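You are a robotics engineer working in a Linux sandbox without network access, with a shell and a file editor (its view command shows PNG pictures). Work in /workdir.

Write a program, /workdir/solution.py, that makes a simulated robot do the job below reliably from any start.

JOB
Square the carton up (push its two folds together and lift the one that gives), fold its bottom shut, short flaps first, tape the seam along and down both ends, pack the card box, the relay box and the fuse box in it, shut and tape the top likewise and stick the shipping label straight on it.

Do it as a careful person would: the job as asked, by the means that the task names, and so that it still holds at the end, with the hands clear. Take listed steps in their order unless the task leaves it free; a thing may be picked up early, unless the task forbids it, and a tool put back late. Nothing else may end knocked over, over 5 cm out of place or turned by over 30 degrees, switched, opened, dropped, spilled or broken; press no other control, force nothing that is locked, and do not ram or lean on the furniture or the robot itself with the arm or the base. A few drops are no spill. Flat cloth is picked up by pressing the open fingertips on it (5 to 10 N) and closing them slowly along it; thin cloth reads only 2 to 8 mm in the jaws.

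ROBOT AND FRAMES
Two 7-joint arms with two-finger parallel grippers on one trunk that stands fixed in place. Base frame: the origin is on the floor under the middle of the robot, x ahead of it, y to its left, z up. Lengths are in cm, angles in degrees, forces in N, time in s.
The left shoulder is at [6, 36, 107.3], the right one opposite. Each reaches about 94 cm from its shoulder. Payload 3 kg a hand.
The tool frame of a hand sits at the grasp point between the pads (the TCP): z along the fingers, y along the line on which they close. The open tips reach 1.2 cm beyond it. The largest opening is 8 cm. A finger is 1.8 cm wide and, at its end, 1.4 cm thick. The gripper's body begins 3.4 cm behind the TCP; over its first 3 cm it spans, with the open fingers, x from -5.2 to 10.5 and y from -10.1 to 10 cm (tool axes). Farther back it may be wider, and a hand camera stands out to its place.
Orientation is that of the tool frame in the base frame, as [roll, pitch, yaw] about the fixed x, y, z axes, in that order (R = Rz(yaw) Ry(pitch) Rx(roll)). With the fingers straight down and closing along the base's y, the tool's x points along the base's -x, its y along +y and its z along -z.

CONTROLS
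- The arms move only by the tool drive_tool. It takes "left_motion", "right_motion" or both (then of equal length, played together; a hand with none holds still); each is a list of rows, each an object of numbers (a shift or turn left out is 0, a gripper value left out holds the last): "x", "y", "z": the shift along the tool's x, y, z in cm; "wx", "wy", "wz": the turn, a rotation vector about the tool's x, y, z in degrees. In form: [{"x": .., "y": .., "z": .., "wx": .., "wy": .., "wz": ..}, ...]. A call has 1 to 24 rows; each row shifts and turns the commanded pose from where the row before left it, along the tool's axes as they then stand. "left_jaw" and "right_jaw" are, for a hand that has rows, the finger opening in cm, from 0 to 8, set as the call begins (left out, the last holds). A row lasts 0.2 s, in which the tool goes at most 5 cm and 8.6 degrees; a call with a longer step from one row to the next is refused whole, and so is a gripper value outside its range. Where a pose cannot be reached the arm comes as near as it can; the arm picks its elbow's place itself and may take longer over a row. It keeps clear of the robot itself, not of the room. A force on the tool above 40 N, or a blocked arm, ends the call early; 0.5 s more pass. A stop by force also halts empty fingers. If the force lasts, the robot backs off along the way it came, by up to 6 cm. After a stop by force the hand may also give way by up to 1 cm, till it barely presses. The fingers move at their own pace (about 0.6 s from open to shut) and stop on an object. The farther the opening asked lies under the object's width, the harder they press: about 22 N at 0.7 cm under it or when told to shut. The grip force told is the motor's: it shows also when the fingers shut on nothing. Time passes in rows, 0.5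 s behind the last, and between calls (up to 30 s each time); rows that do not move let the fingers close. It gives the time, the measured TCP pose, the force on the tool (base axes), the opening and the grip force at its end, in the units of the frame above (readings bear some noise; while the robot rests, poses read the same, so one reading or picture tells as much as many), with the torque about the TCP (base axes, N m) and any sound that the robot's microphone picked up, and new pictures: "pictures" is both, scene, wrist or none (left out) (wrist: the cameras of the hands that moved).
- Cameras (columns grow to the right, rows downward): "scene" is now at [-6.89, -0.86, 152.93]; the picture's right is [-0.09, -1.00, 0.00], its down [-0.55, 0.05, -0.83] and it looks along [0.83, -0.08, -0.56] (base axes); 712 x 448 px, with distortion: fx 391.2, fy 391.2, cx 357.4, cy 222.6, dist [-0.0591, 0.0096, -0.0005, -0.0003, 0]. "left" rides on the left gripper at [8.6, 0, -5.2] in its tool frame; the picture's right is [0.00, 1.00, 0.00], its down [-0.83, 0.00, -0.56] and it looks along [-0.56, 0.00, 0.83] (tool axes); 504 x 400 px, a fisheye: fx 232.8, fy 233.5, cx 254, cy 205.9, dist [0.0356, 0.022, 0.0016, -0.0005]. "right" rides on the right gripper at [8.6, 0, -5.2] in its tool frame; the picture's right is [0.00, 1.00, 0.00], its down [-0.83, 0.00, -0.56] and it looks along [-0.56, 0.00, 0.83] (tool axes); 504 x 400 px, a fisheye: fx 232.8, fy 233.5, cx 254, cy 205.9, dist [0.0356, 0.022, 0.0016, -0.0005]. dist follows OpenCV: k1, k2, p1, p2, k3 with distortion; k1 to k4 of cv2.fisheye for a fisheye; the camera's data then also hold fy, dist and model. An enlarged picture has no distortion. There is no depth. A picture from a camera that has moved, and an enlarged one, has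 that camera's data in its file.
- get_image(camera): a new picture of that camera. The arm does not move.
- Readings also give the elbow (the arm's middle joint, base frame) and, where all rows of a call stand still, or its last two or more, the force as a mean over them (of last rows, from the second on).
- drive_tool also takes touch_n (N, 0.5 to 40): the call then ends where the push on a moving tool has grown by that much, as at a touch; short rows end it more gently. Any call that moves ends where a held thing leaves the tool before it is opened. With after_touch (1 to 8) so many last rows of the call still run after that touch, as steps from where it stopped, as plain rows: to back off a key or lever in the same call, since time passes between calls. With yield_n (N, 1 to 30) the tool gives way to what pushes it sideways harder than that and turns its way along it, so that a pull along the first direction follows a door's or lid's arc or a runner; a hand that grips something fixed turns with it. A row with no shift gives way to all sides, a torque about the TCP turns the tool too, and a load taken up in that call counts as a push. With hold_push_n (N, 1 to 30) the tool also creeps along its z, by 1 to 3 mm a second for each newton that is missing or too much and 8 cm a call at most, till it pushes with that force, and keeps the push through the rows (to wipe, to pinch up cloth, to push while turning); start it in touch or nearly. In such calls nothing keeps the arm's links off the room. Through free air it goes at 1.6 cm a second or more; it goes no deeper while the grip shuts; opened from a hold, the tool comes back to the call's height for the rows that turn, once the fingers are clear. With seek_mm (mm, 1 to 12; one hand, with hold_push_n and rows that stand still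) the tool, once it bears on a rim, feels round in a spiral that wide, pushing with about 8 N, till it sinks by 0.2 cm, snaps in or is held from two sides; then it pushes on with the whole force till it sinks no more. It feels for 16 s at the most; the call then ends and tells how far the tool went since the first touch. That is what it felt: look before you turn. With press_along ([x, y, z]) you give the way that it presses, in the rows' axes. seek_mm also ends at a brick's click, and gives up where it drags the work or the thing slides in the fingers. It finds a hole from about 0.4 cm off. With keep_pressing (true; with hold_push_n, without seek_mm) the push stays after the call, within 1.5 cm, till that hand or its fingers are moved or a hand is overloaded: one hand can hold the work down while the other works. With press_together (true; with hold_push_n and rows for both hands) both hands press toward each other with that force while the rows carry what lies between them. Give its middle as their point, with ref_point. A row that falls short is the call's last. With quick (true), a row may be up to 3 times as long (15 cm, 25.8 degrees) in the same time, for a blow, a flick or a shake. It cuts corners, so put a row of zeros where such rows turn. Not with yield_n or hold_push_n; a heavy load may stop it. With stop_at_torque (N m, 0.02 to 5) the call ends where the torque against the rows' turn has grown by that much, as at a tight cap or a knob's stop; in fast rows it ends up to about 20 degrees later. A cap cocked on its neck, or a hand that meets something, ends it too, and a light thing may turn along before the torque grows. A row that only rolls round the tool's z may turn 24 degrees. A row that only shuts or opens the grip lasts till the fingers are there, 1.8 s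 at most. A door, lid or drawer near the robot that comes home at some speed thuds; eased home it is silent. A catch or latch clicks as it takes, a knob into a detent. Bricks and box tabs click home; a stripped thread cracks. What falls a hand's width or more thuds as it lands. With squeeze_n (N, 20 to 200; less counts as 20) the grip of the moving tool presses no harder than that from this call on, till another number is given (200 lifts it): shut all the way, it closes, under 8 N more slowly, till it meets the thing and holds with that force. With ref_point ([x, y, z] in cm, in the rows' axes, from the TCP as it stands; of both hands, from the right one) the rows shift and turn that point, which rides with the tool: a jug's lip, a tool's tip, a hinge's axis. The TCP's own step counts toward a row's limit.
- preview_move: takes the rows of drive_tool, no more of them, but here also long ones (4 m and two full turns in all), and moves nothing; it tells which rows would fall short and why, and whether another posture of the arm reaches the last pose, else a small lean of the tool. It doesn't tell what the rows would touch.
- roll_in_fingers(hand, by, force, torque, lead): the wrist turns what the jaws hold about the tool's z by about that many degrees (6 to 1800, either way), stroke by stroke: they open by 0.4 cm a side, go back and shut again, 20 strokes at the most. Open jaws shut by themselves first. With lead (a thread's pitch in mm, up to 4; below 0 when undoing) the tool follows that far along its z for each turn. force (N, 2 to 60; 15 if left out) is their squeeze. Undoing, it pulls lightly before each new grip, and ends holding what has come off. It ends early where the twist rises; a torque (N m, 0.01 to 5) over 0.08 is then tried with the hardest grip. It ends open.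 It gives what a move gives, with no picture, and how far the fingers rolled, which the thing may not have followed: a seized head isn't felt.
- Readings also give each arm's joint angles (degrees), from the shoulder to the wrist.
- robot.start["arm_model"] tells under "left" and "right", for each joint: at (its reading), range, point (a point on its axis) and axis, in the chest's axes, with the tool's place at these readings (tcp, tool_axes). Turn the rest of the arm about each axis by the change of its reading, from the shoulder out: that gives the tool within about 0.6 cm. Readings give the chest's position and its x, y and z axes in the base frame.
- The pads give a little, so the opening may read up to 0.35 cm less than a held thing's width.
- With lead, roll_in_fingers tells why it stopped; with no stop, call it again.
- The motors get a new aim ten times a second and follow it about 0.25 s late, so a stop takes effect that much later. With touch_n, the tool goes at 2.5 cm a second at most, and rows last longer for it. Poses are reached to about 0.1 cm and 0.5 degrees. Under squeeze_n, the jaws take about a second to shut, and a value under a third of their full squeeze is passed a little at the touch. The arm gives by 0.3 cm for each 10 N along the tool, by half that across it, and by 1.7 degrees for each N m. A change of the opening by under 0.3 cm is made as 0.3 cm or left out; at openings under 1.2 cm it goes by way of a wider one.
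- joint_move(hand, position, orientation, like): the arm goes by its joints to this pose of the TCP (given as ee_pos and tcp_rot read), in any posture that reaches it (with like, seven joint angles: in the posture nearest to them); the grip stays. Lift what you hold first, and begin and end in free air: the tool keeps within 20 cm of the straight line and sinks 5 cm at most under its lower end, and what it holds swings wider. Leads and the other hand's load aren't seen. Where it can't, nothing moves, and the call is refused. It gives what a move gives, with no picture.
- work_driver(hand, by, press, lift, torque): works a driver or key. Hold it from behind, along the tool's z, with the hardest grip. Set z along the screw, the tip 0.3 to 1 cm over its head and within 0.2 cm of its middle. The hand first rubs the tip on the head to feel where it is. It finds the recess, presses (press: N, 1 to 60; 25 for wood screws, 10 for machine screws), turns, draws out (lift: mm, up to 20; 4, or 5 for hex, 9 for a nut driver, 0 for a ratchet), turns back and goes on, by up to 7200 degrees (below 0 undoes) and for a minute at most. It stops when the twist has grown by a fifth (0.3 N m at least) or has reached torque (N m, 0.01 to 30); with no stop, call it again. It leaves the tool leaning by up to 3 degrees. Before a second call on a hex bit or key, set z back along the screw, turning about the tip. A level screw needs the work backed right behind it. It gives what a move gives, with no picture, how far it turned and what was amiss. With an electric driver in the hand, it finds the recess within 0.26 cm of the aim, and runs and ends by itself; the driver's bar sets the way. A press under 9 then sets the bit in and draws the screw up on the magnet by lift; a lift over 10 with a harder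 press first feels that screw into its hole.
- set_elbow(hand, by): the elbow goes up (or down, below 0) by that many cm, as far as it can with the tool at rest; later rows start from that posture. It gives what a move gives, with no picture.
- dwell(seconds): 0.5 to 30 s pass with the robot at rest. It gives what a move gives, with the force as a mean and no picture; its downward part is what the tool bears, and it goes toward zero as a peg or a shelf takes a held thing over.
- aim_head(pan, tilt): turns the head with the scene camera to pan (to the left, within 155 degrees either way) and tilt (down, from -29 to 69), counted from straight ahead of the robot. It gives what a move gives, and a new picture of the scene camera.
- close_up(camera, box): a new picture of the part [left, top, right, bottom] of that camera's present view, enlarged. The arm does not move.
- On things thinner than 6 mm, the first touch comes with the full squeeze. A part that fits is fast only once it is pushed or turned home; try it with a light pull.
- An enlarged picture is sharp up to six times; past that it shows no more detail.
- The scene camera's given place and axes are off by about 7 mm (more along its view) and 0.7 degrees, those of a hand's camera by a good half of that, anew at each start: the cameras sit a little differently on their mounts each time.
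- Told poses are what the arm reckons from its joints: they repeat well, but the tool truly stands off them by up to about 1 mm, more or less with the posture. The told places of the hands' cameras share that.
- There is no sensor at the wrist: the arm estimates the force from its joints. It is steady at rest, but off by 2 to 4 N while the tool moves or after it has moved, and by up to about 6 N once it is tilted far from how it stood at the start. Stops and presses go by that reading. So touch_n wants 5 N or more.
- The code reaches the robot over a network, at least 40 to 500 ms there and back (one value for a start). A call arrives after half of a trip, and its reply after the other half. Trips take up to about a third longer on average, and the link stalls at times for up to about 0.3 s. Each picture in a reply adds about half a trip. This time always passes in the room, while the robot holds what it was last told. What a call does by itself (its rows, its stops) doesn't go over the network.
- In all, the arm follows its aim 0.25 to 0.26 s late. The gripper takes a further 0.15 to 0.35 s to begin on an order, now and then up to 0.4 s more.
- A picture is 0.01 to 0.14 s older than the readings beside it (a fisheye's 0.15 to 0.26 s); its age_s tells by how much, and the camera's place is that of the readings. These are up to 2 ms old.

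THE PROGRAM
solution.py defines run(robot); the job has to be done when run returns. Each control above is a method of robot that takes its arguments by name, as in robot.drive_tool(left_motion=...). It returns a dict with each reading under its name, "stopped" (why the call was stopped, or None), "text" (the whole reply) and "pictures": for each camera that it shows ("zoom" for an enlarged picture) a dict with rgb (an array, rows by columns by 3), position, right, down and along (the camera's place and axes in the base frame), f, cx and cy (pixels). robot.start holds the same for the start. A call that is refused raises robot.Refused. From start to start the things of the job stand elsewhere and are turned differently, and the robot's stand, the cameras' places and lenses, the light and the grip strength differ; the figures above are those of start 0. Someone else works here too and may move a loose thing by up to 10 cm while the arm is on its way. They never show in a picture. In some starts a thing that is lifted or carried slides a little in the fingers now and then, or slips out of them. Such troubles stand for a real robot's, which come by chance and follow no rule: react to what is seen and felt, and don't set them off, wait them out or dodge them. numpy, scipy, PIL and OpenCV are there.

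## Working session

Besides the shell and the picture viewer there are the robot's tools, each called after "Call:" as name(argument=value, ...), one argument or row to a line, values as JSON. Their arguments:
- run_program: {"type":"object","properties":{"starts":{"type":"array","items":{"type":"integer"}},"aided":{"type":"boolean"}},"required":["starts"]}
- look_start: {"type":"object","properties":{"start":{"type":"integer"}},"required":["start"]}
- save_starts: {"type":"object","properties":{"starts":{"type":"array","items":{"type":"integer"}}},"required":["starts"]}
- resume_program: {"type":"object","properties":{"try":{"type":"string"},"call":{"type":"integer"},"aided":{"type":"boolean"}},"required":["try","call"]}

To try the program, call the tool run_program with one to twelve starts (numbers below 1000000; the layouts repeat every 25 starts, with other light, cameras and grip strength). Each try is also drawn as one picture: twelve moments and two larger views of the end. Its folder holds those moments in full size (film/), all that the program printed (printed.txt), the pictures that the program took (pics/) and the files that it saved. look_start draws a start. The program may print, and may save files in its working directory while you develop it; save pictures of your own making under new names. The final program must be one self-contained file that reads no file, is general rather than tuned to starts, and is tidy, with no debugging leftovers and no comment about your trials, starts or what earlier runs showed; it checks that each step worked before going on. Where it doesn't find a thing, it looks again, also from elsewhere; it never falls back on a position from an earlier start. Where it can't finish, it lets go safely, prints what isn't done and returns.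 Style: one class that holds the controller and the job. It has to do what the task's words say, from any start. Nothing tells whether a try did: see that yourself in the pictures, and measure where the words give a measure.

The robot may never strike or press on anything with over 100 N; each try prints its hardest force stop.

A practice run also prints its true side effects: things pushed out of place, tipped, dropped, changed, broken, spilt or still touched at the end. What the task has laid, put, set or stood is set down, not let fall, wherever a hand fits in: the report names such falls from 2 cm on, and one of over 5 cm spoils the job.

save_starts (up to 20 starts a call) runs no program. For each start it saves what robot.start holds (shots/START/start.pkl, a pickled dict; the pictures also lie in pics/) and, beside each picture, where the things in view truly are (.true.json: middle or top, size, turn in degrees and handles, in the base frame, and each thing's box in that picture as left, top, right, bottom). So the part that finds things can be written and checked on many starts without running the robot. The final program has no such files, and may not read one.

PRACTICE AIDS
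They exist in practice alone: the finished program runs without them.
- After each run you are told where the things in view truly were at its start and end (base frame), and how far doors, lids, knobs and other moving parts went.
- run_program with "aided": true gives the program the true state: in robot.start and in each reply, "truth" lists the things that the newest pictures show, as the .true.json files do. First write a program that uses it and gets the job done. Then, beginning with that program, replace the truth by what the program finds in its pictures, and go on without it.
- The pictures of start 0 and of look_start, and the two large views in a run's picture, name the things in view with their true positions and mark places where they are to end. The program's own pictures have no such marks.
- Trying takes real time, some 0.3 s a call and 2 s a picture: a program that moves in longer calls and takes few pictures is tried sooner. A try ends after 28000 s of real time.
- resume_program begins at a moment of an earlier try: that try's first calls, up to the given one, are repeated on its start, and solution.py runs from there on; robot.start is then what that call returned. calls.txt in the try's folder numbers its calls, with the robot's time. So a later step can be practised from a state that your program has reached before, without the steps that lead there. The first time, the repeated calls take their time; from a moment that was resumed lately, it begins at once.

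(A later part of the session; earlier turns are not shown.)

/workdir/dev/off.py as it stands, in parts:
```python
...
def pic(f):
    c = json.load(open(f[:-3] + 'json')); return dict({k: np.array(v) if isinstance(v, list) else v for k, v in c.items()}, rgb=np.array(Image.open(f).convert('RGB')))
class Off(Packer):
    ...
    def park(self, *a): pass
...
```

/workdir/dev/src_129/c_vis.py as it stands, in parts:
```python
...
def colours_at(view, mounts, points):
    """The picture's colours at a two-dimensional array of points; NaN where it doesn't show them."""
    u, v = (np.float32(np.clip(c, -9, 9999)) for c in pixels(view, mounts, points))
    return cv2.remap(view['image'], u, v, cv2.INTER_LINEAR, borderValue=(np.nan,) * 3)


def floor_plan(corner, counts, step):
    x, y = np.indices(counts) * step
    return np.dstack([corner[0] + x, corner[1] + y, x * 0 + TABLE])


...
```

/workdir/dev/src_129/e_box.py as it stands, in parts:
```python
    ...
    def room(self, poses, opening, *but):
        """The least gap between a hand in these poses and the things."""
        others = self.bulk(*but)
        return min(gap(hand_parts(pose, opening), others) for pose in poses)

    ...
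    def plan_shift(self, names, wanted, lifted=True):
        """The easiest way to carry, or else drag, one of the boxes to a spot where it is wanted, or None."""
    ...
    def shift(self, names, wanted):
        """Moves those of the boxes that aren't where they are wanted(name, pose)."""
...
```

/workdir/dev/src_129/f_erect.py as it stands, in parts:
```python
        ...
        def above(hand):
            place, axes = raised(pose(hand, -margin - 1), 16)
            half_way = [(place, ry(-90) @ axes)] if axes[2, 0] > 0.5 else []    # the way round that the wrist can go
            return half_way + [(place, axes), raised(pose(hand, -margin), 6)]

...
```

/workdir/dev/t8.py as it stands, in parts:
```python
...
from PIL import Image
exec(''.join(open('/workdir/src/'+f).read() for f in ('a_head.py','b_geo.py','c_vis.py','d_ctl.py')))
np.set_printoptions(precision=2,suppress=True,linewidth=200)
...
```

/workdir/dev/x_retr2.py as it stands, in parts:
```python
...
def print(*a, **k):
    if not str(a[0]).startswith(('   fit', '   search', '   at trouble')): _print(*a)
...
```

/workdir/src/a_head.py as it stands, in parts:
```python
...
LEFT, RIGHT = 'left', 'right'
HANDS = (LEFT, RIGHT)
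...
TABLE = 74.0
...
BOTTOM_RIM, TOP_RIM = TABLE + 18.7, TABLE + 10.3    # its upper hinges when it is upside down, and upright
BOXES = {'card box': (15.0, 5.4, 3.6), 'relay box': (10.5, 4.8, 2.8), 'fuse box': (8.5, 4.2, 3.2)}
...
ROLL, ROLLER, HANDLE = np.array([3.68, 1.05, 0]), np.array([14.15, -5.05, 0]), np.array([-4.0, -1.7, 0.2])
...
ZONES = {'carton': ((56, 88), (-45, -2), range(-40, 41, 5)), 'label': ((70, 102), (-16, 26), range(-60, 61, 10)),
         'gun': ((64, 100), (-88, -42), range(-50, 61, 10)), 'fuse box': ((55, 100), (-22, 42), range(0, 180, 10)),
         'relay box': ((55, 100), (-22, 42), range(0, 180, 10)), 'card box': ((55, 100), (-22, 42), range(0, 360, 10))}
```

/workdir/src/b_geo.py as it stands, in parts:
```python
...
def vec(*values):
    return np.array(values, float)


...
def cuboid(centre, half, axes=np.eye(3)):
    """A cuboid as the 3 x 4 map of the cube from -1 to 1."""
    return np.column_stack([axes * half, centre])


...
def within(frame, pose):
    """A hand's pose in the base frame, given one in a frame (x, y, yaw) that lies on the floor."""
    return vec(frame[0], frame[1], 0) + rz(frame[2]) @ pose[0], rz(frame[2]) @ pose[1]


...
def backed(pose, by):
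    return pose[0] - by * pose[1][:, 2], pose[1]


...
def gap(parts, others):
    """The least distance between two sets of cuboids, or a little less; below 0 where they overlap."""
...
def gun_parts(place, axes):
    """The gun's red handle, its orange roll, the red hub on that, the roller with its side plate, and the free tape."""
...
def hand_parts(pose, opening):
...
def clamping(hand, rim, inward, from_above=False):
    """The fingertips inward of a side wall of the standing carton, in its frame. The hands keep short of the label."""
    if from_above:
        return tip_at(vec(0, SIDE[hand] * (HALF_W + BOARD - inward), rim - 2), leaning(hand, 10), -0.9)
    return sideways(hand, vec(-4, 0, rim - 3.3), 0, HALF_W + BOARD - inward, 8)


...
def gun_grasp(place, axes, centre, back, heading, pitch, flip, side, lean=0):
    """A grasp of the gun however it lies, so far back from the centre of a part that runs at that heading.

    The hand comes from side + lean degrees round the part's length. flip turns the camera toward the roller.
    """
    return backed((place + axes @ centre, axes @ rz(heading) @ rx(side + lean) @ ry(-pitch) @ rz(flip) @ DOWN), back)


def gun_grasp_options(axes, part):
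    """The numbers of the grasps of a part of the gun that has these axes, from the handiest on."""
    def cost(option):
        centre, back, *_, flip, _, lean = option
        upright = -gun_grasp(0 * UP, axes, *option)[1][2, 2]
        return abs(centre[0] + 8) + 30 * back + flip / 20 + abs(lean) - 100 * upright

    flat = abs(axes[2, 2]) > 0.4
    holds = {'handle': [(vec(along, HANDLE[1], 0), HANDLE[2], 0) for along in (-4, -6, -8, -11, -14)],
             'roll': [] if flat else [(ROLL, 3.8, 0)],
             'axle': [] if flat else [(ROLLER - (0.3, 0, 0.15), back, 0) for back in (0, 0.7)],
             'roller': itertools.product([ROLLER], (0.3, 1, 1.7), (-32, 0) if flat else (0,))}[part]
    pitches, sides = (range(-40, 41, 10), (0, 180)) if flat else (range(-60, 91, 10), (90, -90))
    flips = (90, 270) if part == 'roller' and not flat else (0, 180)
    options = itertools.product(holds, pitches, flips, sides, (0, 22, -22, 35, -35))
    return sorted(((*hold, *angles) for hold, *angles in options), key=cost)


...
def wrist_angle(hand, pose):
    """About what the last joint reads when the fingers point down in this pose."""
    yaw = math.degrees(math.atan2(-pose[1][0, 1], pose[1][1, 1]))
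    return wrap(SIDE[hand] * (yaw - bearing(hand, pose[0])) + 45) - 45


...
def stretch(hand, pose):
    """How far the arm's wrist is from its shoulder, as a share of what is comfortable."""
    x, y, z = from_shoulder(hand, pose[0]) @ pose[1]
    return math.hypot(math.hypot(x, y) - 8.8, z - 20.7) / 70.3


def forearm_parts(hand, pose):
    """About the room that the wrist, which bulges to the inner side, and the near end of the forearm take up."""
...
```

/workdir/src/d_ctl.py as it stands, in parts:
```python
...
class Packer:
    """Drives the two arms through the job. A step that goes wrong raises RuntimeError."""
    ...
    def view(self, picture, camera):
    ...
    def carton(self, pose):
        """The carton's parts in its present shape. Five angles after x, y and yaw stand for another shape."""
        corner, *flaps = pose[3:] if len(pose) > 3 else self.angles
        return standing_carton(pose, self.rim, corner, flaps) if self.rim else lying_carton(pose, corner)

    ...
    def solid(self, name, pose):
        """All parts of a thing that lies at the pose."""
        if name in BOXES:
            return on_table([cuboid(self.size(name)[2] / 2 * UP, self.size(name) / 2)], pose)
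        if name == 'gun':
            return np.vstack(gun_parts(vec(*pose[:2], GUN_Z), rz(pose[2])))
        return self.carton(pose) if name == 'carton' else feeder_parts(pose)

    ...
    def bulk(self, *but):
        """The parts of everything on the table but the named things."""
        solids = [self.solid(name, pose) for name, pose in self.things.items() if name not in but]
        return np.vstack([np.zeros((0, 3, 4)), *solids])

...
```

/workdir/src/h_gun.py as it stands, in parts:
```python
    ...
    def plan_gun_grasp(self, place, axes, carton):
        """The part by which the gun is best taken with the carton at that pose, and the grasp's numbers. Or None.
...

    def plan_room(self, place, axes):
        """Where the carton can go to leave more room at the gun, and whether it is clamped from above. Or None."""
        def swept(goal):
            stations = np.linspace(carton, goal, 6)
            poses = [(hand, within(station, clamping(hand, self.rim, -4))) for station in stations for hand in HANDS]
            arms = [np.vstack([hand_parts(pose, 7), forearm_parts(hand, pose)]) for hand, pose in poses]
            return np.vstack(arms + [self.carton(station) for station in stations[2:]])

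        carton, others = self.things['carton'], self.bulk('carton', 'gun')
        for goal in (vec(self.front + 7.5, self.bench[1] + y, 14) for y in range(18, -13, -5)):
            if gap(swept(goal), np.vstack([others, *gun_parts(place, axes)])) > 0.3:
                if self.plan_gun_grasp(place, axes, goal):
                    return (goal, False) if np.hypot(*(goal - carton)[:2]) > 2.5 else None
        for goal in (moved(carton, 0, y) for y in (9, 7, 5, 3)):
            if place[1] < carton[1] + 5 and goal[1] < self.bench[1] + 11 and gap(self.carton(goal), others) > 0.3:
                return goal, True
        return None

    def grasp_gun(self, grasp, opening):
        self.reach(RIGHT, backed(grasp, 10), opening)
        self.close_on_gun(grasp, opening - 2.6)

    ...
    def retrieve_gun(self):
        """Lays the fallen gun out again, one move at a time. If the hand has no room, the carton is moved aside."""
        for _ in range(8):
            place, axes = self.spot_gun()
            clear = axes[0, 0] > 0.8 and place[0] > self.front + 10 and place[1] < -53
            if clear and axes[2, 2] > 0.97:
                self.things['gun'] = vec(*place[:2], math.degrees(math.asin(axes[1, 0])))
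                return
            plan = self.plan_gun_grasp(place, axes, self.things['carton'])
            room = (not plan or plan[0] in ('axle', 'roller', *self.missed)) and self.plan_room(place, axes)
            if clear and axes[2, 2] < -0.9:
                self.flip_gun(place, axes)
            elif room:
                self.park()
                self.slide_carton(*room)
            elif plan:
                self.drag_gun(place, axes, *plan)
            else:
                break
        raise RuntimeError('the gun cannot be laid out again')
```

```bash
cd /workdir && cat > dev/t32.py <<'E'
import glob,pickle,time
exec(''.join(open(f).read() for f in sorted(glob.glob('/workdir/src/*.py'))))
np.set_printoptions(precision=2, suppress=True)
o=Packer.__new__(Packer); o.angles=vec(90,50,90,50,90); o.rolled=dict.fromkeys(ZONES,0); o.missed=[]; o.front=54.8; o.bench=vec(67.7,-20,-6.5); o.rim=BOTTOM_RIM
o.things={'label':vec(86.8,6,0),'card box':vec(71.2,22.6,-45),'relay box':vec(74.3,9,0),'fuse box':vec(57.8,27,90),'carton':vec(62.4,-7,14)}
place=vec(98.9,-22.08,81.82); axes=Rotation.from_euler('xyz',(-90,26.25,169),degrees=True).as_matrix()
gun, table = np.vstack(gun_parts(place, axes)[:4]), cuboid((80, -30, TABLE - 2), (40, 70, 2))
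others = np.vstack([o.bulk('gun', 'carton'), o.carton(o.things['carton']), [table]])
for part in ('roll','axle'):
  for option in gun_grasp_options(axes, part):
    way = [backed(gun_grasp(place, axes, *option), by) for by in (0, 3, 6, 10)]
    if way[0][1][2,2]>-0.55 or abs(option[-1])>22 or option[-1]>0: continue
    hand = np.vstack([hand_parts(pose, 8) for pose in way]); fa=forearm_parts(RIGHT, way[0])
    st=max(stretch(RIGHT,p) for p in way)
    if st<1.06: print(part,option[1:],'z',way[0][1][:,2],'st %.2f wr %.0f'%(st,wrist_angle(RIGHT,way[0])),'hand-oth %.1f hand-gun %.1f fore %.1f'%(gap(hand,others),gap(hand,gun),gap(fa,others)))
E
python3 dev/t32.py; cat src/f_erect.py | sed -n 1,151p
```

```text
roll (3.8, 0, 0, 0, 90, 0) z [ 0.43 -0.08 -0.9 ] st 1.05 wr -160 hand-oth 7.2 hand-gun 1.1 fore -2.6
roll (3.8, 0, 0, 180, 90, 0) z [ 0.43 -0.08 -0.9 ] st 1.05 wr 20 hand-oth 4.3 hand-gun 1.1 fore -2.6
roll (3.8, 0, -10, 0, 90, 0) z [ 0.58 -0.11 -0.81] st 1.02 wr -159 hand-oth 4.8 hand-gun 1.1 fore -3.9
roll (3.8, 0, -10, 180, 90, 0) z [ 0.58 -0.11 -0.81] st 1.02 wr 21 hand-oth 3.0 hand-gun -0.1 fore -3.9
roll (3.8, 0, -20, 0, 90, 0) z [ 0.71 -0.14 -0.69] st 1.00 wr -159 hand-oth 1.0 hand-gun 1.0 fore -2.3
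roll (3.8, 0, 0, 0, 90, -22) z [ 0.47  0.29 -0.83] st 1.03 wr -171 hand-oth 5.2 hand-gun -0.7 fore 2.9
roll (3.8, 0, -20, 180, 90, 0) z [ 0.71 -0.14 -0.69] st 1.00 wr 21 hand-oth 1.0 hand-gun -1.3 fore -2.3
roll (3.8, 0, -30, 0, 90, 0) z [ 0.82 -0.16 -0.56] st 0.99 wr -159 hand-oth -1.8 hand-gun -0.4 fore 2.7
roll (3.8, 0, -10, 0, 90, -22) z [ 0.62  0.26 -0.74] st 1.00 wr -170 hand-oth 4.8 hand-gun -0.7 fore -1.2
roll (3.8, 0, 0, 180, 90, -22) z [ 0.47  0.29 -0.83] st 1.03 wr 9 hand-oth 5.2 hand-gun -0.7 fore 2.9
roll (3.8, 0, -30, 180, 90, 0) z [ 0.82 -0.16 -0.56] st 0.99 wr 21 hand-oth -3.0 hand-gun 0.0 fore 2.7
roll (3.8, 0, -10, 180, 90, -22) z [ 0.62  0.26 -0.74] st 1.00 wr 10 hand-oth 4.8 hand-gun -0.7 fore -1.2
roll (3.8, 0, -20, 0, 90, -22) z [ 0.75  0.21 -0.63] st 0.99 wr -170 hand-oth 3.9 hand-gun -0.7 fore -4.6
roll (3.8, 0, -20, 180, 90, -22) z [ 0.75  0.21 -0.63] st 0.99 wr 10 hand-oth 2.9 hand-gun -1.5 fore -4.6
axle (0, 0, 30, 0, 90, 0) z [-0.06  0.01 -1.  ] st 1.05 wr -157 hand-oth 4.8 hand-gun 0.1 fore -0.1
axle (0, 0, 20, 0, 90, 0) z [ 0.11 -0.02 -0.99] st 0.99 wr -157 hand-oth 3.7 hand-gun 1.2 fore -3.2
axle (0, 0, 10, 0, 90, 0) z [ 0.27 -0.05 -0.96] st 0.96 wr -157 hand-oth 1.4 hand-gun 1.2 fore -5.8
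axle (0, 0, 30, 180, 90, 0) z [-0.06  0.01 -1.  ] st 1.05 wr 23 hand-oth 2.7 hand-gun 1.2 fore -0.1
axle (0, 0, 20, 180, 90, 0) z [ 0.11 -0.02 -0.99] st 0.99 wr 23 hand-oth 1.9 hand-gun 1.2 fore -3.2
axle (0, 0, 0, 0, 90, 0) z [ 0.43 -0.08 -0.9 ] st 0.93 wr -157 hand-oth -0.1 hand-gun 1.2 fore -7.1
axle (0, 0, 10, 180, 90, 0) z [ 0.27 -0.05 -0.96] st 0.96 wr 23 hand-oth 0.8 hand-gun 1.2 fore -5.8
axle (0, 0, 0, 180, 90, 0) z [ 0.43 -0.08 -0.9 ] st 0.93 wr 23 hand-oth -0.4 hand-gun 1.2 fore -7.1
axle (0, 0, -10, 0, 90, 0) z [ 0.58 -0.11 -0.81] st 0.90 wr -157 hand-oth -2.7 hand-gun 1.2 fore -7.5
axle (0.7, 0, 30, 0, 90, 0) z [-0.06  0.01 -1.  ] st 1.05 wr -157 hand-oth 4.8 hand-gun 0.8 fore 0.4
axle (0.7, 0, 20, 0, 90, 0) z [ 0.11 -0.02 -0.99] st 0.99 wr -157 hand-oth 3.7 hand-gun 1.2 fore -2.7
axle (0.7, 0, 10, 0, 90, 0) z [ 0.27 -0.05 -0.96] st 0.95 wr -157 hand-oth 1.4 hand-gun 1.2 fore -5.4
axle (0, 0, 30, 0, 90, -22) z [-0.03  0.34 -0.94] st 1.02 wr -167 hand-oth 3.3 hand-gun -0.3 fore 5.0
axle (0, 0, -10, 180, 90, 0) z [ 0.58 -0.11 -0.81] st 0.90 wr 23 hand-oth -2.7 hand-gun 1.2 fore -7.5
axle (0, 0, 20, 0, 90, -22) z [ 0.14  0.33 -0.93] st 0.97 wr -167 hand-oth 3.2 hand-gun 0.9 fore 2.2
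axle (0.7, 0, 30, 180, 90, 0) z [-0.06  0.01 -1.  ] st 1.05 wr 23 hand-oth 2.7 hand-gun 1.2 fore 0.4
axle (0.7, 0, 20, 180, 90, 0) z [ 0.11 -0.02 -0.99] st 0.99 wr 23 hand-oth 1.9 hand-gun 1.2 fore -2.7
axle (0, 0, -20, 0, 90, 0) z [ 0.71 -0.14 -0.69] st 0.89 wr -157 hand-oth -4.7 hand-gun 1.2 fore -4.9
axle (0.7, 0, 0, 0, 90, 0) z [ 0.43 -0.08 -0.9 ] st 0.92 wr -157 hand-oth -0.1 hand-gun 1.2 fore -7.0
axle (0, 0, 10, 0, 90, -22) z [ 0.31  0.31 -0.9 ] st 0.93 wr -167 hand-oth 2.8 hand-gun 0.9 fore -0.6
axle (0.7, 0, 10, 180, 90, 0) z [ 0.27 -0.05 -0.96] st 0.95 wr 23 hand-oth 0.8 hand-gun 1.2 fore -5.4
axle (0, 0, 30, 180, 90, -22) z [-0.03  0.34 -0.94] st 1.02 wr 13 hand-oth 3.3 hand-gun 0.9 fore 5.0
axle (0, 0, 20, 180, 90, -22) z [ 0.14  0.33 -0.93] st 0.97 wr 13 hand-oth 3.2 hand-gun 0.9 fore 2.2
axle (0, 0, 0, 0, 90, -22) z [ 0.47  0.29 -0.83] st 0.91 wr -167 hand-oth 0.7 hand-gun 0.9 fore -3.8
axle (0, 0, -20, 180, 90, 0) z [ 0.71 -0.14 -0.69] st 0.89 wr 23 hand-oth -4.7 hand-gun 1.2 fore -4.9
axle (0.7, 0, 0, 180, 90, 0) z [ 0.43 -0.08 -0.9 ] st 0.92 wr 23 hand-oth -0.6 hand-gun 1.2 fore -7.0
axle (0.7, 0, -10, 0, 90, 0) z [ 0.58 -0.11 -0.81] st 0.90 wr -157 hand-oth -2.7 hand-gun 1.2 fore -7.7
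axle (0, 0, 10, 180, 90, -22) z [ 0.31  0.31 -0.9 ] st 0.93 wr 13 hand-oth 2.8 hand-gun 0.9 fore -0.6
axle (0, 0, -30, 0, 90, 0) z [ 0.82 -0.16 -0.56] st 0.89 wr -157 hand-oth -6.7 hand-gun 1.2 fore 0.4
axle (0, 0, -10, 0, 90, -22) z [ 0.62  0.26 -0.74] st 0.89 wr -167 hand-oth -0.7 hand-gun 0.9 fore -6.2
axle (0, 0, 0, 180, 90, -22) z [ 0.47  0.29 -0.83] st 0.91 wr 13 hand-oth 0.7 hand-gun 0.9 fore -3.8
axle (0.7, 0, 30, 0, 90, -22) z [-0.03  0.34 -0.94] st 1.01 wr -167 hand-oth 3.9 hand-gun 0.4 fore 5.7
axle (0.7, 0, -10, 180, 90, 0) z [ 0.58 -0.11 -0.81] st 0.90 wr 23 hand-oth -2.7 hand-gun 1.2 fore -7.7
axle (0.7, 0, 20, 0, 90, -22) z [ 0.14  0.33 -0.93] st 0.97 wr -167 hand-oth 3.8 hand-gun 0.9 fore 2.8
axle (0.7, 0, -20, 0, 90, 0) z [ 0.71 -0.14 -0.69] st 0.88 wr -157 hand-oth -4.7 hand-gun 1.2 fore -5.2
axle (0.7, 0, 10, 0, 90, -22) z [ 0.31  0.31 -0.9 ] st 0.93 wr -167 hand-oth 2.8 hand-gun 0.9 fore 0.0
axle (0, 0, -30, 180, 90, 0) z [ 0.82 -0.16 -0.56] st 0.89 wr 23 hand-oth -6.7 hand-gun 1.2 fore 0.4
axle (0, 0, -10, 180, 90, -22) z [ 0.62  0.26 -0.74] st 0.89 wr 13 hand-oth -0.7 hand-gun 0.9 fore -6.2
axle (0.7, 0, 30, 180, 90, -22) z [-0.03  0.34 -0.94] st 1.01 wr 13 hand-oth 3.9 hand-gun 0.9 fore 5.7
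axle (0.7, 0, 20, 180, 90, -22) z [ 0.14  0.33 -0.93] st 0.97 wr 13 hand-oth 3.8 hand-gun 0.9 fore 2.8
axle (0, 0, -20, 0, 90, -22) z [ 0.75  0.21 -0.63] st 0.89 wr -167 hand-oth -1.6 hand-gun 0.9 fore -8.5
axle (0.7, 0, 0, 0, 90, -22) z [ 0.47  0.29 -0.83] st 0.90 wr -167 hand-oth 0.7 hand-gun 0.9 fore -3.2
axle (0.7, 0, -20, 180, 90, 0) z [ 0.71 -0.14 -0.69] st 0.88 wr 23 hand-oth -4.7 hand-gun 1.2 fore -5.2
axle (0.7, 0, 10, 180, 90, -22) z [ 0.31  0.31 -0.9 ] st 0.93 wr 13 hand-oth 2.8 hand-gun 0.9 fore 0.0
axle (0.7, 0, -30, 0, 90, 0) z [ 0.82 -0.16 -0.56] st 0.88 wr -157 hand-oth -6.9 hand-gun 1.2 fore 0.0
axle (0, 0, -20, 180, 90, -22) z [ 0.75  0.21 -0.63] st 0.89 wr 13 hand-oth -1.6 hand-gun 0.9 fore -8.5
axle (0.7, 0, -10, 0, 90, -22) z [ 0.62  0.26 -0.74] st 0.88 wr -167 hand-oth -0.7 hand-gun 0.9 fore -6.7
axle (0.7, 0, 0, 180, 90, -22) z [ 0.47  0.29 -0.83] st 0.90 wr 13 hand-oth 0.7 hand-gun 0.9 fore -3.2
axle (0.7, 0, -30, 180, 90, 0) z [ 0.82 -0.16 -0.56] st 0.88 wr 23 hand-oth -6.9 hand-gun 1.2 fore 0.0
axle (0.7, 0, -10, 180, 90, -22) z [ 0.62  0.26 -0.74] st 0.88 wr 13 hand-oth -0.7 hand-gun 0.9 fore -6.7
axle (0.7, 0, -20, 0, 90, -22) z [ 0.75  0.21 -0.63] st 0.88 wr -167 hand-oth -1.6 hand-gun 0.9 fore -8.5
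axle (0.7, 0, -20, 180, 90, -22) z [ 0.75  0.21 -0.63] st 0.88 wr 13 hand-oth -1.6 hand-gun 0.9 fore -8.5

    # ------------------------------------------------------------ erecting the carton

    def flat_goal(self):
        return vec(self.front + 8.5, -16, 0)

    def out_of_the_way(self, name, pose):
        """Whether a box leaves room for the carton and for the left hand that works on it."""
        goal = self.flat_goal()
        lane = on_table([cuboid((0, 22, 2), (3.5, 13, 2)), cuboid((1, 0, 2), (14, 18, 2))], goal)
        fold = on_table([cuboid((-3, HALF_L, 2), (11, 1.5, 2))], self.things['carton'])
        return gap(self.solid(name, pose), np.vstack([lane, fold])) > 1.5

    def slide_flat(self):
        """Clamps the flat carton between the closed fingertips and slides it within easy reach."""
        def fingertips(hand, inward, z=TABLE + 0.3):
            return at_fold(hand, offset, inward + BOARD * (abs(offset) > HALF_H), z, roll=15)

        def merit(x, hand):
            pose = at_fold(hand, x, -1, TABLE + 0.3, roll=15)
            poses = [within(flat, pose) for flat in np.linspace(self.things['carton'], goal, 4)]
            return min(self.room(poses, 0, 'carton'), 1) - abs(x) / 20 - 50 * max(stretch(hand, poses[0]) - 0.99, 0)

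        # The carton creeps a little in the clamp, so the hands go on that much farther.
        goal = moved(self.flat_goal(), np.clip(self.flat_goal()[0] - self.things['carton'][0], -1.2, 1.2))
        offset = max((0, -3, 3, -8, 8, -11), key=lambda x: min(merit(x, hand) for hand in HANDS))
        for hand in HANDS:
            self.reach(hand, within(self.things['carton'], fingertips(hand, -1, TABLE + 11)), 0)
        if not self.stayed('carton', *HANDS):
            return
        flat = self.things['carton']
        self.together(lambda hand: [fingertips(hand, -1, TABLE + 4)], frame=flat, step=2.5)
        if self.together(lambda hand: [fingertips(hand, -1)], frame=flat, step=1, touch=8):
            inward = self.press(INWARD, fingertips, flat, 10, 1.5)
            way = np.linspace(flat, goal, 8)
            self.together(lambda hand: [within(station, fingertips(hand, inward)) for station in way], step=1.2, turn=3)
            self.together(lambda hand: [fingertips(hand, -1)], frame=goal, step=1)
            self.things['carton'] = self.flat_goal()
        self.together(lambda hand: [raised(self.aim[hand], 11)], step=2.5)

    def prepare_flat(self):
        """Makes room, brings the flat carton to its place and leaves the hands over its folds."""
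        for _ in range(6):
            self.shift(list(BOXES), self.out_of_the_way)
            if (abs(self.things['carton'] - self.flat_goal()) > (2.2, 2, 4)).any():
                self.slide_flat()
                continue
            for hand in HANDS:
                self.reach(hand, within(self.things['carton'], at_fold(hand, 0, -1, TABLE + 11)), 5)
            if self.stayed('carton', *HANDS):
                return
        raise RuntimeError('the flat carton does not come to its place')

    def square_up(self):
        """Pushes the two folds together, lifts the right one, which gives, and swings it over the top."""
        def low(hand, inward):
            return at_fold(hand, 0, inward, TABLE + (0.3 if hand == LEFT else 0.8))

        def swung(hand, angle):
            if hand == LEFT:
                tilt, back = np.interp(angle, (45, 75), (8, 20)), np.interp(angle, (30, 60, 88, 102), (0, 0.4, 0.8, 13))
                return at_fold(hand, 0, -back, TABLE + 0.3 + 0.015 * tilt + np.interp(angle, (88, 102), (0, 5)), tilt)
            radius = 2 * HALF_W - np.interp(angle, (22, 45, 80, 100), (0, 0.3, 0.3, 0.6))
            return at_fold(hand, 0, 2 * HALF_W - radius * cos(angle) - BOARD * sin(angle),
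                           TABLE + BOARD * (1 - cos(angle)) + radius * sin(angle))

        for push in (24, 28, 32):
            self.prepare_flat()
            flat = self.things['carton']
            self.together(lambda hand: [raised(low(hand, -1), 4)], frame=flat, step=2.5)
            if not self.together(lambda hand: [low(hand, -1)], frame=flat, step=1, touch=8):
                raise RuntimeError('something lies beside the folds')
            self.press(INWARD, low, flat, push, 3)
            self.lift(RIGHT, 3, step=0.3)
            self.together(lambda hand: [swung(hand, angle) for angle in range(18, 103, 7)], frame=flat, step=1.2)
            # Folded card springs back: bend it on to its stop, then let it come back slowly.
            self.move({RIGHT: [swung(RIGHT, angle) for angle in (109, 116, 123)]}, flat, step=1.2)
            self.move({RIGHT: [swung(RIGHT, angle) for angle in (130, 137, 144)]}, flat, step=0.5, touch=12)
            self.move({RIGHT: [swung(RIGHT, angle) for angle in range(123, 66, -7)]}, flat, step=0.5, touch=10)
            self.lift(RIGHT, 6, step=1.5)
            self.park()
            view = self.zoom(skeleton(lying_carton(flat, 60)))
            numbers, share = refine([view], self.mounts, lambda trial: [(lying_carton(trial, trial[3]), 'brown')],
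                                    (*flat, 75), (3, 3, 10, 20), (3, 1.2, 0.5), self.bulk('carton'))
            if share > 0.6 and numbers[3] > 58:
                self.things['carton'], self.angles[0] = numbers[:3], numbers[3]
                return
            self.find('carton')
        raise RuntimeError('the carton does not open')

    def hands_beside(self, pose, jaws, margin):
        """Brings both hands to pose(hand, inward) in the carton's frame, a little short of its walls."""
        def above(hand):
            place, axes = raised(pose(hand, -margin - 1), 16)
            half_way = [(place, ry(-90) @ axes)] if axes[2, 0] > 0.5 else []    # the way round that the wrist can go
            return half_way + [(place, axes), raised(pose(hand, -margin), 6)]

        for _ in range(4):
            carton = self.things['carton']
            for hand in HANDS:
                self.reach(hand, self.aloft(hand, (within(carton, pose(hand, -9))[0], leaning(hand, 0))), jaws)
            if self.stayed('carton', *HANDS):
                carton = self.things['carton']
                self.together(above, frame=carton)
                if self.together(lambda hand: [pose(hand, -margin)], frame=carton, step=1, touch=10):
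                    return carton
                self.together(lambda hand: [raised(self.aim[hand], 16)], step=2)
        raise RuntimeError('the hands do not get beside the carton')

    def hoist(self, held, frame):
        """Clamps the carton between the hands and lifts it off the table. Returns how far in they press."""
        inward = max(self.press(INWARD, held, frame, 12, 2.5), 0.6)
        self.together(lambda hand: [held(hand, inward), raised(held(hand, inward), 4)], frame=frame, step=1)
        return self.press(INWARD, lambda hand, depth: raised(held(hand, depth), 4), frame, 12, inward + 1.2, inward)

    def set_down(self, held, inward, frame):
        """Lowers the clamped carton till the hands are at held(hand, inward), and takes them away."""
        if self.pressing(INWARD, frame) < 4:
            raise RuntimeError('the carton has left the hands')
        self.together(lambda hand: [raised(held(hand, inward), 2)], frame=frame, step=2)
        self.together(lambda hand: [held(hand, inward)], frame=frame, step=0.4)
        self.together(lambda hand: [held(hand, -3)], frame=frame, step=0.7)
        self.together(lambda hand: [raised(held(hand, -7.5), 21)], frame=frame)

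    def slide_carton(self, goal, from_above=False):
        """Clamps the half shut carton and slides it. From above, the hands clear the gun but only push sideways."""
        def held(hand, inward):
            return clamping(hand, self.rim, inward, from_above)

        carton = self.hands_beside(held, 7, 2)
        inward = self.press(INWARD, held, carton, 12, 2.5)
        # The end walls lag in a turn, so it goes a little too far and comes back.
        way = [*np.linspace(carton, moved(goal, yaw=np.clip(goal[2] - carton[2], -2.2, 2.2)), 6), goal]
        self.together(lambda hand: [within(station, held(hand, inward)) for station in way], step=1, turn=3)
        self.things['carton'] = goal
        self.together(lambda hand: [held(hand, -2), raised(held(hand, -7.5), 18)], frame=goal, step=2)
        self.find('carton')

    def stand_up(self):
        """Squeezes the tube square between both hands and stands it on its top flaps."""
        def held(hand, inward, z=TABLE + 11.2, roll=-90, y=-11.2 * cos(self.angles[0]) / sin(self.angles[0])):
            return sideways(hand, vec(0, y, z), roll, HALF_L + BOARD - inward)

        if not self.rim:
            inward = self.hoist(held, self.hands_beside(held, np.interp(self.angles[0], (60, 72), (4, 7)), 4))
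            goal = vec(min(self.front + 12.8, 70.5) + 2.35, self.bench[1], 0)
            self.together(lambda hand: [held(hand, inward, TABLE + 22, roll, 0) for roll in range(-90, 1, 15)],
                          frame=goal, step=2, turn=6)
            self.set_down(lambda hand, depth: held(hand, depth, TABLE + 13.5, 0, 0), inward, goal)
            self.things['carton'], self.rim, self.angles[0] = moved(goal, -2.35, 0, 90), BOTTOM_RIM, 90
        self.find('carton')
```

```bash
cd /workdir && cat src/e_box.py src/i_pack.py
```

```text
    # ------------------------------------------------------------ handling the boxes

    def room(self, poses, opening, *but):
        """The least gap between a hand in these poses and the things."""
        others = self.bulk(*but)
        return min(gap(hand_parts(pose, opening), others) for pose in poses)

    def free_opening(self, hand, name, pose, grasp, room):
        """The widest opening with which the hand has room for this grasp of the box at pose, or None."""
        target, width = within(pose, grasp), self.size(name)[1]
        if reachable(hand, target) and reachable(hand, raised(target, 11)):
            for opening in (8, width + 2, width + 0.9):
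                if (self.room([raised(target, z) for z in (0, 3, 6)], opening, name) >= room
                        and gap(hand_parts(target, opening), self.solid(name, pose)) > 0.3):
                    return opening
        return None

    def free_spots(self, name, wanted):
        """Wanted places for a box that leave room for the fingers, from the handiest on."""
        now, others, size = self.things[name], self.bulk(name), self.size(name)
        spots = [vec(x, y, now[2] + wrap(yaw - now[2], 180)) for x in np.arange(self.front + 3, 90, 1.5)
                 for y in np.arange(self.left_edge - 3, -12, -1.5) for yaw in (0, 45, 90, 135)]
        spots = [spot for spot in spots if (abs(spot - now) > (1, 1, 10)).any()]
        for spot in sorted(spots, key=lambda s: np.hypot(*(s - now)[:2]) + abs(s[2] - now[2]) / 30 + max(s[0] - 70, 0)):
            x, y, _ = abs(rz(spot[2])) @ size / 2
            if spot[0] - x > self.front - 1 and spot[1] + y < self.left_edge:
                free = gap(on_table([cuboid(UP, size / 2 + (0, 1.5, 0))], spot), others) > 1.2
                if free and all(wanted(name, spot + (error, error, 0)) for error in (-0.5, 0.5)):
                    yield spot

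    def route(self, name, grasp, spot, heights):
        """The poses that take a box to the spot at the lowest of the heights at which it gets by, or None."""
        now, others = self.things[name], self.bulk(name)
        stations = np.linspace(now, spot, int(np.hypot(*(spot - now)[:2]) / 2 + abs(spot[2] - now[2]) / 15) + 2)
        for height in heights:
            way = [raised(within(station, grasp), height) for station in stations]
            boxes = [placed(self.solid(name, station), height * UP, np.eye(3)) for station in stations[1:]]
            if min(gap(box, others) for box in boxes) > 0.7 and self.room(way[1:], self.size(name)[1], name) > 0.4:
                return way
        return None

    def plan_shift(self, names, wanted, lifted=True):
        """The easiest way to carry, or else drag, one of the boxes to a spot where it is wanted, or None."""
        spots = {name: list(itertools.islice(self.free_spots(name, wanted), 150 if lifted else 25)) for name in names}
        for room, hand, name in itertools.product((0.8, 0.2), HANDS, names):
            now = self.things[name]
            for grasp in box_grasps(self.size(name), lifted):
                opening = self.free_opening(hand, name, now, grasp, room)
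                for spot in spots[name] if opening else ():
                    twist = wrist_angle(hand, within(spot, grasp)) - wrist_angle(hand, within(now, grasp))
                    if abs(twist) < 150 and self.free_opening(hand, name, spot, grasp, 0.6):
                        heights = (1.5, 4.6, 9, 20) if lifted else (0.3,)
                        if self.route(name, grasp, spot, heights):
                            return hand, name, grasp, opening, spot, heights
        return None

    def plan_unblocking(self, name):
        """A move that frees a box which can't be lifted where it lies: of a neighbour, or a drag of the box itself."""
        def apart(other, pose):
            return gap(self.solid(other, pose), self.solid(name, self.things[name])) > 5

        def handy(_, pose):
            plain = itertools.islice(box_grasps(self.size(name), True), 2)
            return any(self.free_opening(LEFT, name, pose, grasp, 1) for grasp in plain)

        near = [other for other in BOXES
                if other != name and other in self.things and not apart(other, self.things[other])]
        return (self.plan_shift(near, lambda other, pose: apart(other, pose) and self.out_of_the_way(other, pose))
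                or self.plan_shift([name], handy, lifted=False))

    def take(self, hand, name, grasp, opening):
        """Closes the hand on a box. Returns False, with the hand clear, if the box has been moved."""
        self.reach(hand, raised(within(self.things[name], grasp), 6.5), opening)
        if not self.stayed(name, hand):
            return False
        target, width = within(self.things[name], grasp), self.size(name)[1]
        if self.move({hand: [raised(target, 4), target]}, step=1, touch=8):
            if self.clasp(hand, name, width, 20, 0.5 + 6 * abs(grasp[1][0, 1])):
                return True
            self.grip(hand, opening)
        self.lift(hand, 11)
        self.find(name)
        self.load = None
        return False

    def carry(self, hand, name, grasp, spot, heights):
        """Takes the held box to the spot and sets it down."""
        way = self.route(name, grasp, spot, heights) or [self.aim[hand]]
        self.move({hand: way + [raised(within(spot, grasp), heights[0])]}, step=2.5)
        self.move({hand: [raised(within(spot, grasp), -0.1)]}, step=0.8, touch=8)
        self.things[name] = spot
        self.release(hand, 1.1)
        self.lift(hand, 11, step=2.5)

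    def shift(self, names, wanted):
        """Moves those of the boxes that aren't where they are wanted(name, pose)."""
        for _ in range(3 * len(names) + 3):
            astray = [name for name in names if not wanted(name, self.things[name])]
            if not astray:
                return
            plan = self.plan_shift(astray, wanted) or next(filter(None, map(self.plan_unblocking, astray)), None)
            if not plan:
                raise RuntimeError(f'there is no way to move the {astray[0]}')
            hand, name, grasp, opening, spot, heights = plan
            self.park(RIGHT if hand == LEFT else LEFT)
            if self.take(hand, name, grasp, opening):
                self.carry(hand, name, grasp, spot, heights)
                self.stayed(name, hand)
        raise RuntimeError('a box does not stay where it is needed')

    # ------------------------------------------------------------ packing

    def turn_over(self):
        """Takes the carton by its long walls and rolls it upright."""
        def held(hand, inward, x=2.5, z=TABLE + 12, roll=-180):
            return sideways(hand, vec(x, 0, z), roll, HALF_W + BOARD - inward, 8)

        if self.rim == BOTTOM_RIM:
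            carton = self.hands_beside(held, 7, 2.5)
            inward = self.hoist(held, carton)
            self.together(lambda hand: [held(hand, inward, z=TABLE + 21)], frame=carton, step=2)
            self.together(lambda hand: [held(hand, inward, -2.5, TABLE + 22, roll) for roll in range(-180, 1, 15)],
                          frame=self.bench, step=2, turn=6)
            self.set_down(lambda hand, depth: held(hand, depth, -2.5, TABLE + 7, 0), inward, self.bench)
            self.things['carton'], self.rim, self.angles = self.bench, TOP_RIM, vec(90, 0, 0, 0, 0)
        self.find('carton')

    def spread_flaps(self):
        """Bends the long top flaps outward, to make room for the hand."""
        def hooked(hand, y, z, tilt):
            return beside(hand, 0, y, TOP_RIM + z, tilt)

        carton = self.approach('carton', {hand: hooked(hand, 14, 17, 20) for hand in HANDS}, 4)
        for way in (((6.5, 11.7, 15), (6.5, 6.2, 15), (10, 6.2, 10), (13, 4.7, 10), (14.5, 1.7, 10), (14.5, 0, 10)),
                    ((14.5, 5, 10), (16, 14, 10))):
            self.together(lambda hand: [hooked(hand, *station) for station in way], frame=carton, step=2)
        self.expect(-45, 0, -45, 0)

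    def packing_grasp(self, name, pose):
        """The grasp and the opening with which the right hand can take a box at this pose to the carton, or None."""
        for flip in (0, 180):
            grasp = vec(0, 0, TABLE + self.size(name)[2] - 0.7), rz(flip) @ DOWN @ ry(16)
            opening = self.free_opening(RIGHT, name, pose, grasp, 0.5)
            if opening:
                return grasp, opening
        return None

    def pack(self, name, x, roll, floor):
        """Sets a box crosswise on the floor height. The hand fills the carton's length, so it rolls to reach x."""
        def inside(up):
            z = floor + (height - 0.7) * cos(roll) + width / 2 * sin(roll) + up
            return vec(x, 0, z), ry(roll) @ rz(90) @ DOWN @ ry(16)

        for _ in range(4):
            self.shift([name], self.packing_grasp)
            self.park(LEFT)
            grasp, opening = self.packing_grasp(name, self.things[name])
            if self.take(RIGHT, name, grasp, opening):
                break
        else:
            raise RuntimeError(f'the {name} does not come into the hand')
        carton, (_, width, height) = self.things['carton'], self.size(name)
        self.move({RIGHT: [raised(self.aim[RIGHT], 24), within(carton, inside(24))]}, step=2.5, turn=6)
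        if self.move({RIGHT: [inside(1.5)]}, carton, step=1.5, touch=8):
            self.move({RIGHT: [inside(0.2)]}, carton, step=0.5, touch=8)
        if self.aim[RIGHT][0][2] > inside(4.2)[0][2]:
            self.move({RIGHT: [inside(24)]}, carton, step=2)
            self.carry(RIGHT, name, grasp, self.things[name], (24,))
            self.find('carton')
            raise RuntimeError(f'the {name} catches on something')
        self.release(RIGHT, 1.1)
        del self.things[name]
        self.move({RIGHT: [inside(5)]}, carton, step=1.5)

    def fell_in(self, name):
        """Whether a box that has slipped shows inside the open carton."""
        self.find('carton')
        carton = self.things['carton']
        view = self.look_from(RIGHT, (carton[0] + 8.6, carton[1], 100, 0))
        floor = (floor_plan((-11, -7.5), (45, 31), 0.5) + 3 * UP) @ rz(carton[2]).T + carton * (1, 1, 0)
        area = 0.25 * (likeness(colours_at(view, self.mounts, floor), COLOURS[name]) > 0.5).sum()
        return area > BOXES[name][0] * BOXES[name][1] / 2

    def pack_boxes(self):
        """Packs the card box and pushes it to the near end, then stacks the other two in the middle."""
        def pushing(x, z):
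            return vec(x, 0, TABLE + z), ry(4) @ rz(90) @ DOWN @ ry(16)

        if 'card box' in self.things:
            self.pack('card box', -2.8, 20, TABLE + 0.7)
            self.move({RIGHT: [pushing(0.9, 9), pushing(0.9, 3.5)]}, self.things['carton'], step=1.5, jaws=0)
            self.grip(RIGHT, 8)
            self.move({RIGHT: [pushing(-1.1, 3.5), pushing(-0.6, 3.5)]}, self.things['carton'], step=0.7)
            self.lift(RIGHT, 24)
        floor = TABLE + 0.4
        for name, x in (('relay box', -0.8), ('fuse box', -1.1)):
            if name in self.things:
                self.pack(name, x, 8, floor)
                self.lift(RIGHT, 20)
            floor += self.size(name)[2]
        self.expect(-45, 0, -45, 0)

    # ------------------------------------------------------------ closing

    def fold_top_short_flaps(self):
        """Folds both short flaps in by opening the jaws, and on down as far as the boxes allow."""
        def fork(hand, up):
            return beside(hand, -SIDE[hand] * (HALF_L + 2.3), 0, TOP_RIM + up, 18)

        carton = self.approach('carton', {hand: fork(hand, 14) for hand in (RIGHT, LEFT)}, 0)
        self.together(lambda hand: [fork(hand, 6.2)], frame=carton, step=1.5)
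        for jaws in (2, 3.5, 5, 6.5, 8):
            self.together(lambda hand: [fork(hand, 6.2)], frame=carton, jaws=jaws)
        self.together(lambda hand: [fork(hand, -2.1)], frame=carton, step=1)
        self.together(lambda hand: [fork(hand, 14)], frame=carton, step=1.5)
        self.expect(-45, 65, -45, 65)

    def fold_top_long_flaps(self):
        """The right hand holds the short flaps flat till the left long flap lies on them, then folds the other."""
        def pushing(hand, angles):
            tilt, x = (np.interp(angles[0], (30, 90), (60, 50)), -5) if hand == LEFT else (50, 2)
            return [on_flap(hand, TOP_RIM, angle, tilt, x, np.interp(angle, (-20, 60), (7, 5))) for angle in angles]

        def at(hand, *stations):
            return [beside(hand, -5 if hand == LEFT else 0, y, TOP_RIM + z, tilt) for y, z, tilt in stations]

        carton = self.approach('carton', {RIGHT: at(RIGHT, (1.5, 14, 15))[0], LEFT: at(LEFT, (24, 14, 40))[0]}, 8)
        self.move({RIGHT: at(RIGHT, (1.5, -1, 15))}, carton, step=1)
        self.move({LEFT: at(LEFT, (18, 3.7, 60))}, carton, step=2, jaws=6)
        self.move({LEFT: pushing(LEFT, range(-55, 36, 15))}, carton, step=1)
        self.move({LEFT: pushing(LEFT, range(60, 76, 15))}, carton, step=1)
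        self.move({RIGHT: at(RIGHT, (2.5, 5.7, 15), (6, 13.7, 20), (22, 13.7, 35), (18, 3.7, 50))}, carton, step=2)
        self.move({LEFT: pushing(LEFT, [96])}, carton, step=1)
        self.move({RIGHT: pushing(RIGHT, range(-54, 97, 15))}, carton, step=1)
        self.together(lambda hand: pushing(hand, range(81, 5, -15)), frame=carton, step=1.5)
        self.expect(45, 90, 45, 90)
```

```bash
cd /workdir && cp dev/src_129/a_head.py dev/src_129/b_geo.py src/ && python3 - <<'E'
def sub(f,a,b):
    f='/workdir/src/'+f; s=open(f).read(); assert s.count(a)==1,(s.count(a),a); open(f,'w').write(s.replace(a,b))
sub('h_gun.py',"plan[0] in ('axle', 'roller', *self.missed)","plan[0] in ('roller', *self.missed)")
sub('b_geo.py',"""             'roller': itertools.product([ROLLER], (0.3, 1, 1.7), (-32, 0) if flat else (0,))}[part]
    pitches, sides = (range(-40, 41, 10), (0, 180)) if flat else (range(-60, 91, 10), (90, -90))
    flips = (90, 270) if part == 'roller' and not flat else (0, 180)
    options = itertools.product(holds, pitches, flips, sides, (0, 22, -22, 35, -35))
""","""             'roller': itertools.product([ROLLER], *(((0.3, 1, 1.7), (-32, 0)) if flat else ((0, 0.7), (0,))))}[part]
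    pitches, sides = (range(-40, 41, 10), (0, 180)) if flat else (range(-60, 91, 10), (90, -90))
    options = itertools.product(holds, pitches, (0, 180), sides, (0, 11, -11, 22, -22, 35, -35))
""")
E
cat > dev/t33.py <<'E'
import glob,pickle,time
exec(''.join(open(f).read() for f in sorted(glob.glob('/workdir/src/*.py'))))
np.set_printoptions(precision=2, suppress=True)
o=Packer.__new__(Packer); o.angles=vec(90,50,90,50,90); o.rolled=dict.fromkeys(ZONES,0); o.missed=[]; o.front=54.8; o.bench=vec(67.7,-20,-6.5); o.rim=BOTTOM_RIM
o.things={'label':vec(86.8,6,0),'card box':vec(71.2,22.6,-45),'relay box':vec(74.3,9,0),'fuse box':vec(57.8,27,90),'carton':vec(62.4,-7,14)}
for p,e in (((98.9,-22.08,81.82),(-90,26.25,169)),((101.01,-22.43,82.2),(-90,32.52,166.34)),((96,-21,82.6),(-90,48,178)),((99,-17,82),(-90,26,-170))):
    p=vec(*p); A=Rotation.from_euler('xyz',e,degrees=True).as_matrix()
    for y in (-12,-7,-2,3,8):
        t=time.time(); r=o.plan_gun_grasp(p,A,vec(62.3,y,14)); print(y,r and (r[0],r[1][1:]),round(time.time()-t,1))
    print()
E
python3 dev/t33.py
```

```text
-12 ('roller', (0.7, 0, 30, 0, 90, -11)) 0.3
-7 ('roller', (0, 0, 30, 180, 90, -11)) 0.3
-2 ('roll', (3.8, 0, -10, 0, 90, 0)) 0.2
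3 ('roll', (3.8, 0, -10, 0, 90, 0)) 0.2
8 ('roll', (3.8, 0, -10, 0, 90, 0)) 0.2

-12 ('roller', (0.7, 0, 30, 0, 90, -22)) 0.3
-7 ('roll', (3.8, 0, -20, 0, 90, -11)) 0.2
-2 ('roll', (3.8, 0, -20, 0, 90, -11)) 0.2
3 ('roll', (3.8, 0, -20, 0, 90, -11)) 0.2
8 ('roll', (3.8, 0, -20, 0, 90, -11)) 0.2

-12 None 0.5
-7 None 0.5
-2 ('roll', (3.8, 0, 20, 0, 90, 0)) 0.2
3 ('roll', (3.8, 0, 20, 0, 90, 0)) 0.2
8 ('roll', (3.8, 0, 20, 0, 90, 0)) 0.2

-12 ('roller', (0, 0, 20, 0, 90, -22)) 0.3
-7 ('roller', (0, 0, 20, 0, 90, -11)) 0.3
-2 ('roller', (0, 0, 20, 0, 90, 0)) 0.2
3 ('roll', (3.8, 0, -20, 0, 90, 0)) 0.2
8 ('roll', (3.8, 0, -20, 0, 90, 0)) 0.2
```

```bash
cd /workdir && python3 - <<'E'
def sub(f,a,b):
    f='/workdir/src/'+f; s=open(f).read(); assert s.count(a)==1,(s.count(a),a); open(f,'w').write(s.replace(a,b))
sub('b_geo.py',"(0, 11, -11, 22, -22, 35, -35)","(0, 22, -22, 35, -35)")
s=open('/workdir/src/h_gun.py').read()
a=s.index("    def plan_room(self"); b=s.index("    def grasp_gun(self")
new='''    def swept(self, goal):
        """The room that the carton and the arms take up while it is slid to the goal."""
        stations = np.linspace(self.things['carton'], goal, 6)
        poses = [(hand, within(station, clamping(hand, self.rim, -4))) for station in stations for hand in HANDS]
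        arms = [np.vstack([hand_parts(pose, 7), forearm_parts(hand, pose)]) for hand, pose in poses]
        return np.vstack(arms + [self.carton(station) for station in stations[2:]])

    def in_the_way(self, goal):
        """The boxes that bar the carton's way to the goal, and the test of a place for them that doesn't."""
        def clear(name, pose):
            return gap(self.solid(name, pose), lane) > 0.3

        lane = self.swept(goal)
        return [name for name in BOXES if name in self.things and not clear(name, self.things[name])], clear

    def plan_room(self, place, axes):
        """Where the carton can go to leave more room at the gun, and whether it is clamped from above. Or None.

        Boxes are moved out of its way only if that gives a better grasp of the gun.
        """
        carton, choices = self.things['carton'], []
        fixed = np.vstack([self.solid('label', self.things['label']), *gun_parts(place, axes)])
        for y in (18, 13, 8, 3, -2, -7, -12, 23):
            goal = vec(self.front + 7.5, self.bench[1] + y, 14)
            plan = gap(self.swept(goal), fixed) > 0.3 and self.plan_gun_grasp(place, axes, goal)
            if plan:
                boxes, clear = self.in_the_way(goal)
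                if all(self.plan_shift([name], clear) for name in boxes):
                    choices.append((plan[0] == 'roller', len(boxes), len(choices), goal))
        if choices:
            goal = min(choices)[-1]
            return (goal, False) if np.hypot(*(goal - carton)[:2]) > 2.5 else None
        for goal in (moved(carton, 0, y) for y in (9, 7, 5, 3)):
            free = goal[1] < self.bench[1] + 11 and gap(self.carton(goal), self.bulk('carton', 'gun')) > 0.3
            if free and place[1] < carton[1] + 5:
                return goal, True
        return None

'''
s=s[:a]+new+s[b:]
open('/workdir/src/h_gun.py','w').write(s)
sub('h_gun.py',"""            elif room:
                self.park()
""","""            elif room:
                self.shift(*self.in_the_way(room[0]))
                self.park()
""")
E
cat > dev/t34.py <<'E'
import glob,pickle,time
exec(''.join(open(f).read() for f in sorted(glob.glob('/workdir/src/*.py'))))
np.set_printoptions(precision=2, suppress=True)
o=Packer.__new__(Packer); o.angles=vec(90,50,90,50,90); o.rolled=dict.fromkeys(ZONES,0); o.missed=[]; o.front=54.8; o.left_edge=38; o.bench=vec(67.7,-20,-6.5); o.rim=BOTTOM_RIM
o.things={'label':vec(86.8,6,0),'card box':vec(71.2,22.6,-45),'relay box':vec(74.3,9,0),'fuse box':vec(57.8,27,90),'carton':o.bench,'gun':vec(77,-60,0)}
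for p,e in (((98.9,-22.08,81.82),(-90,26.25,169)),((101.01,-22.43,82.2),(-90,32.52,166.34)),((96,-21,82.6),(-90,48,178)),((99,-17,82),(-90,26,-170))):
    p=vec(*p); A=Rotation.from_euler('xyz',e,degrees=True).as_matrix()
    t=time.time(); r=o.plan_room(p,A); print(r, r and o.in_the_way(r[0])[0], r and o.plan_gun_grasp(p,A,r[0]),round(time.time()-t,1))
E
python3 dev/t34.py; python3 - <<'E'
exec(open('/workdir/dev/off.py').read())
o=Off('132_start128'); h=o.view(pic(o.d+'/pics/005_scene.png'),'scene')
profile = np.nanmedian(colours_at(h, o.mounts, floor_plan((60, 24), (300, 280), 0.1))[..., 1], 0); print(23.3 + 0.1 * np.argmin(profile))
E
```

```text
(array([62.3, -2. , 14. ]), False) ['relay box'] ('roll', (array([3.68, 1.05, 0.  ]), 3.8, 0, -10, 0, 90, 0)) 2.8
(array([62.3, -7. , 14. ]), False) [] ('roller', (array([14.15, -5.05,  0.  ]), 0, 0, 30, 180, 90, -22)) 2.9
(array([62.3, -2. , 14. ]), False) ['relay box'] ('roll', (array([3.68, 1.05, 0.  ]), 3.8, 0, 20, 0, 90, 0)) 3.0
(array([62.3,  3. , 14. ]), False) ['relay box'] ('roll', (array([3.68, 1.05, 0.  ]), 3.8, 0, -20, 0, 90, 0)) 2.7
37.5
```

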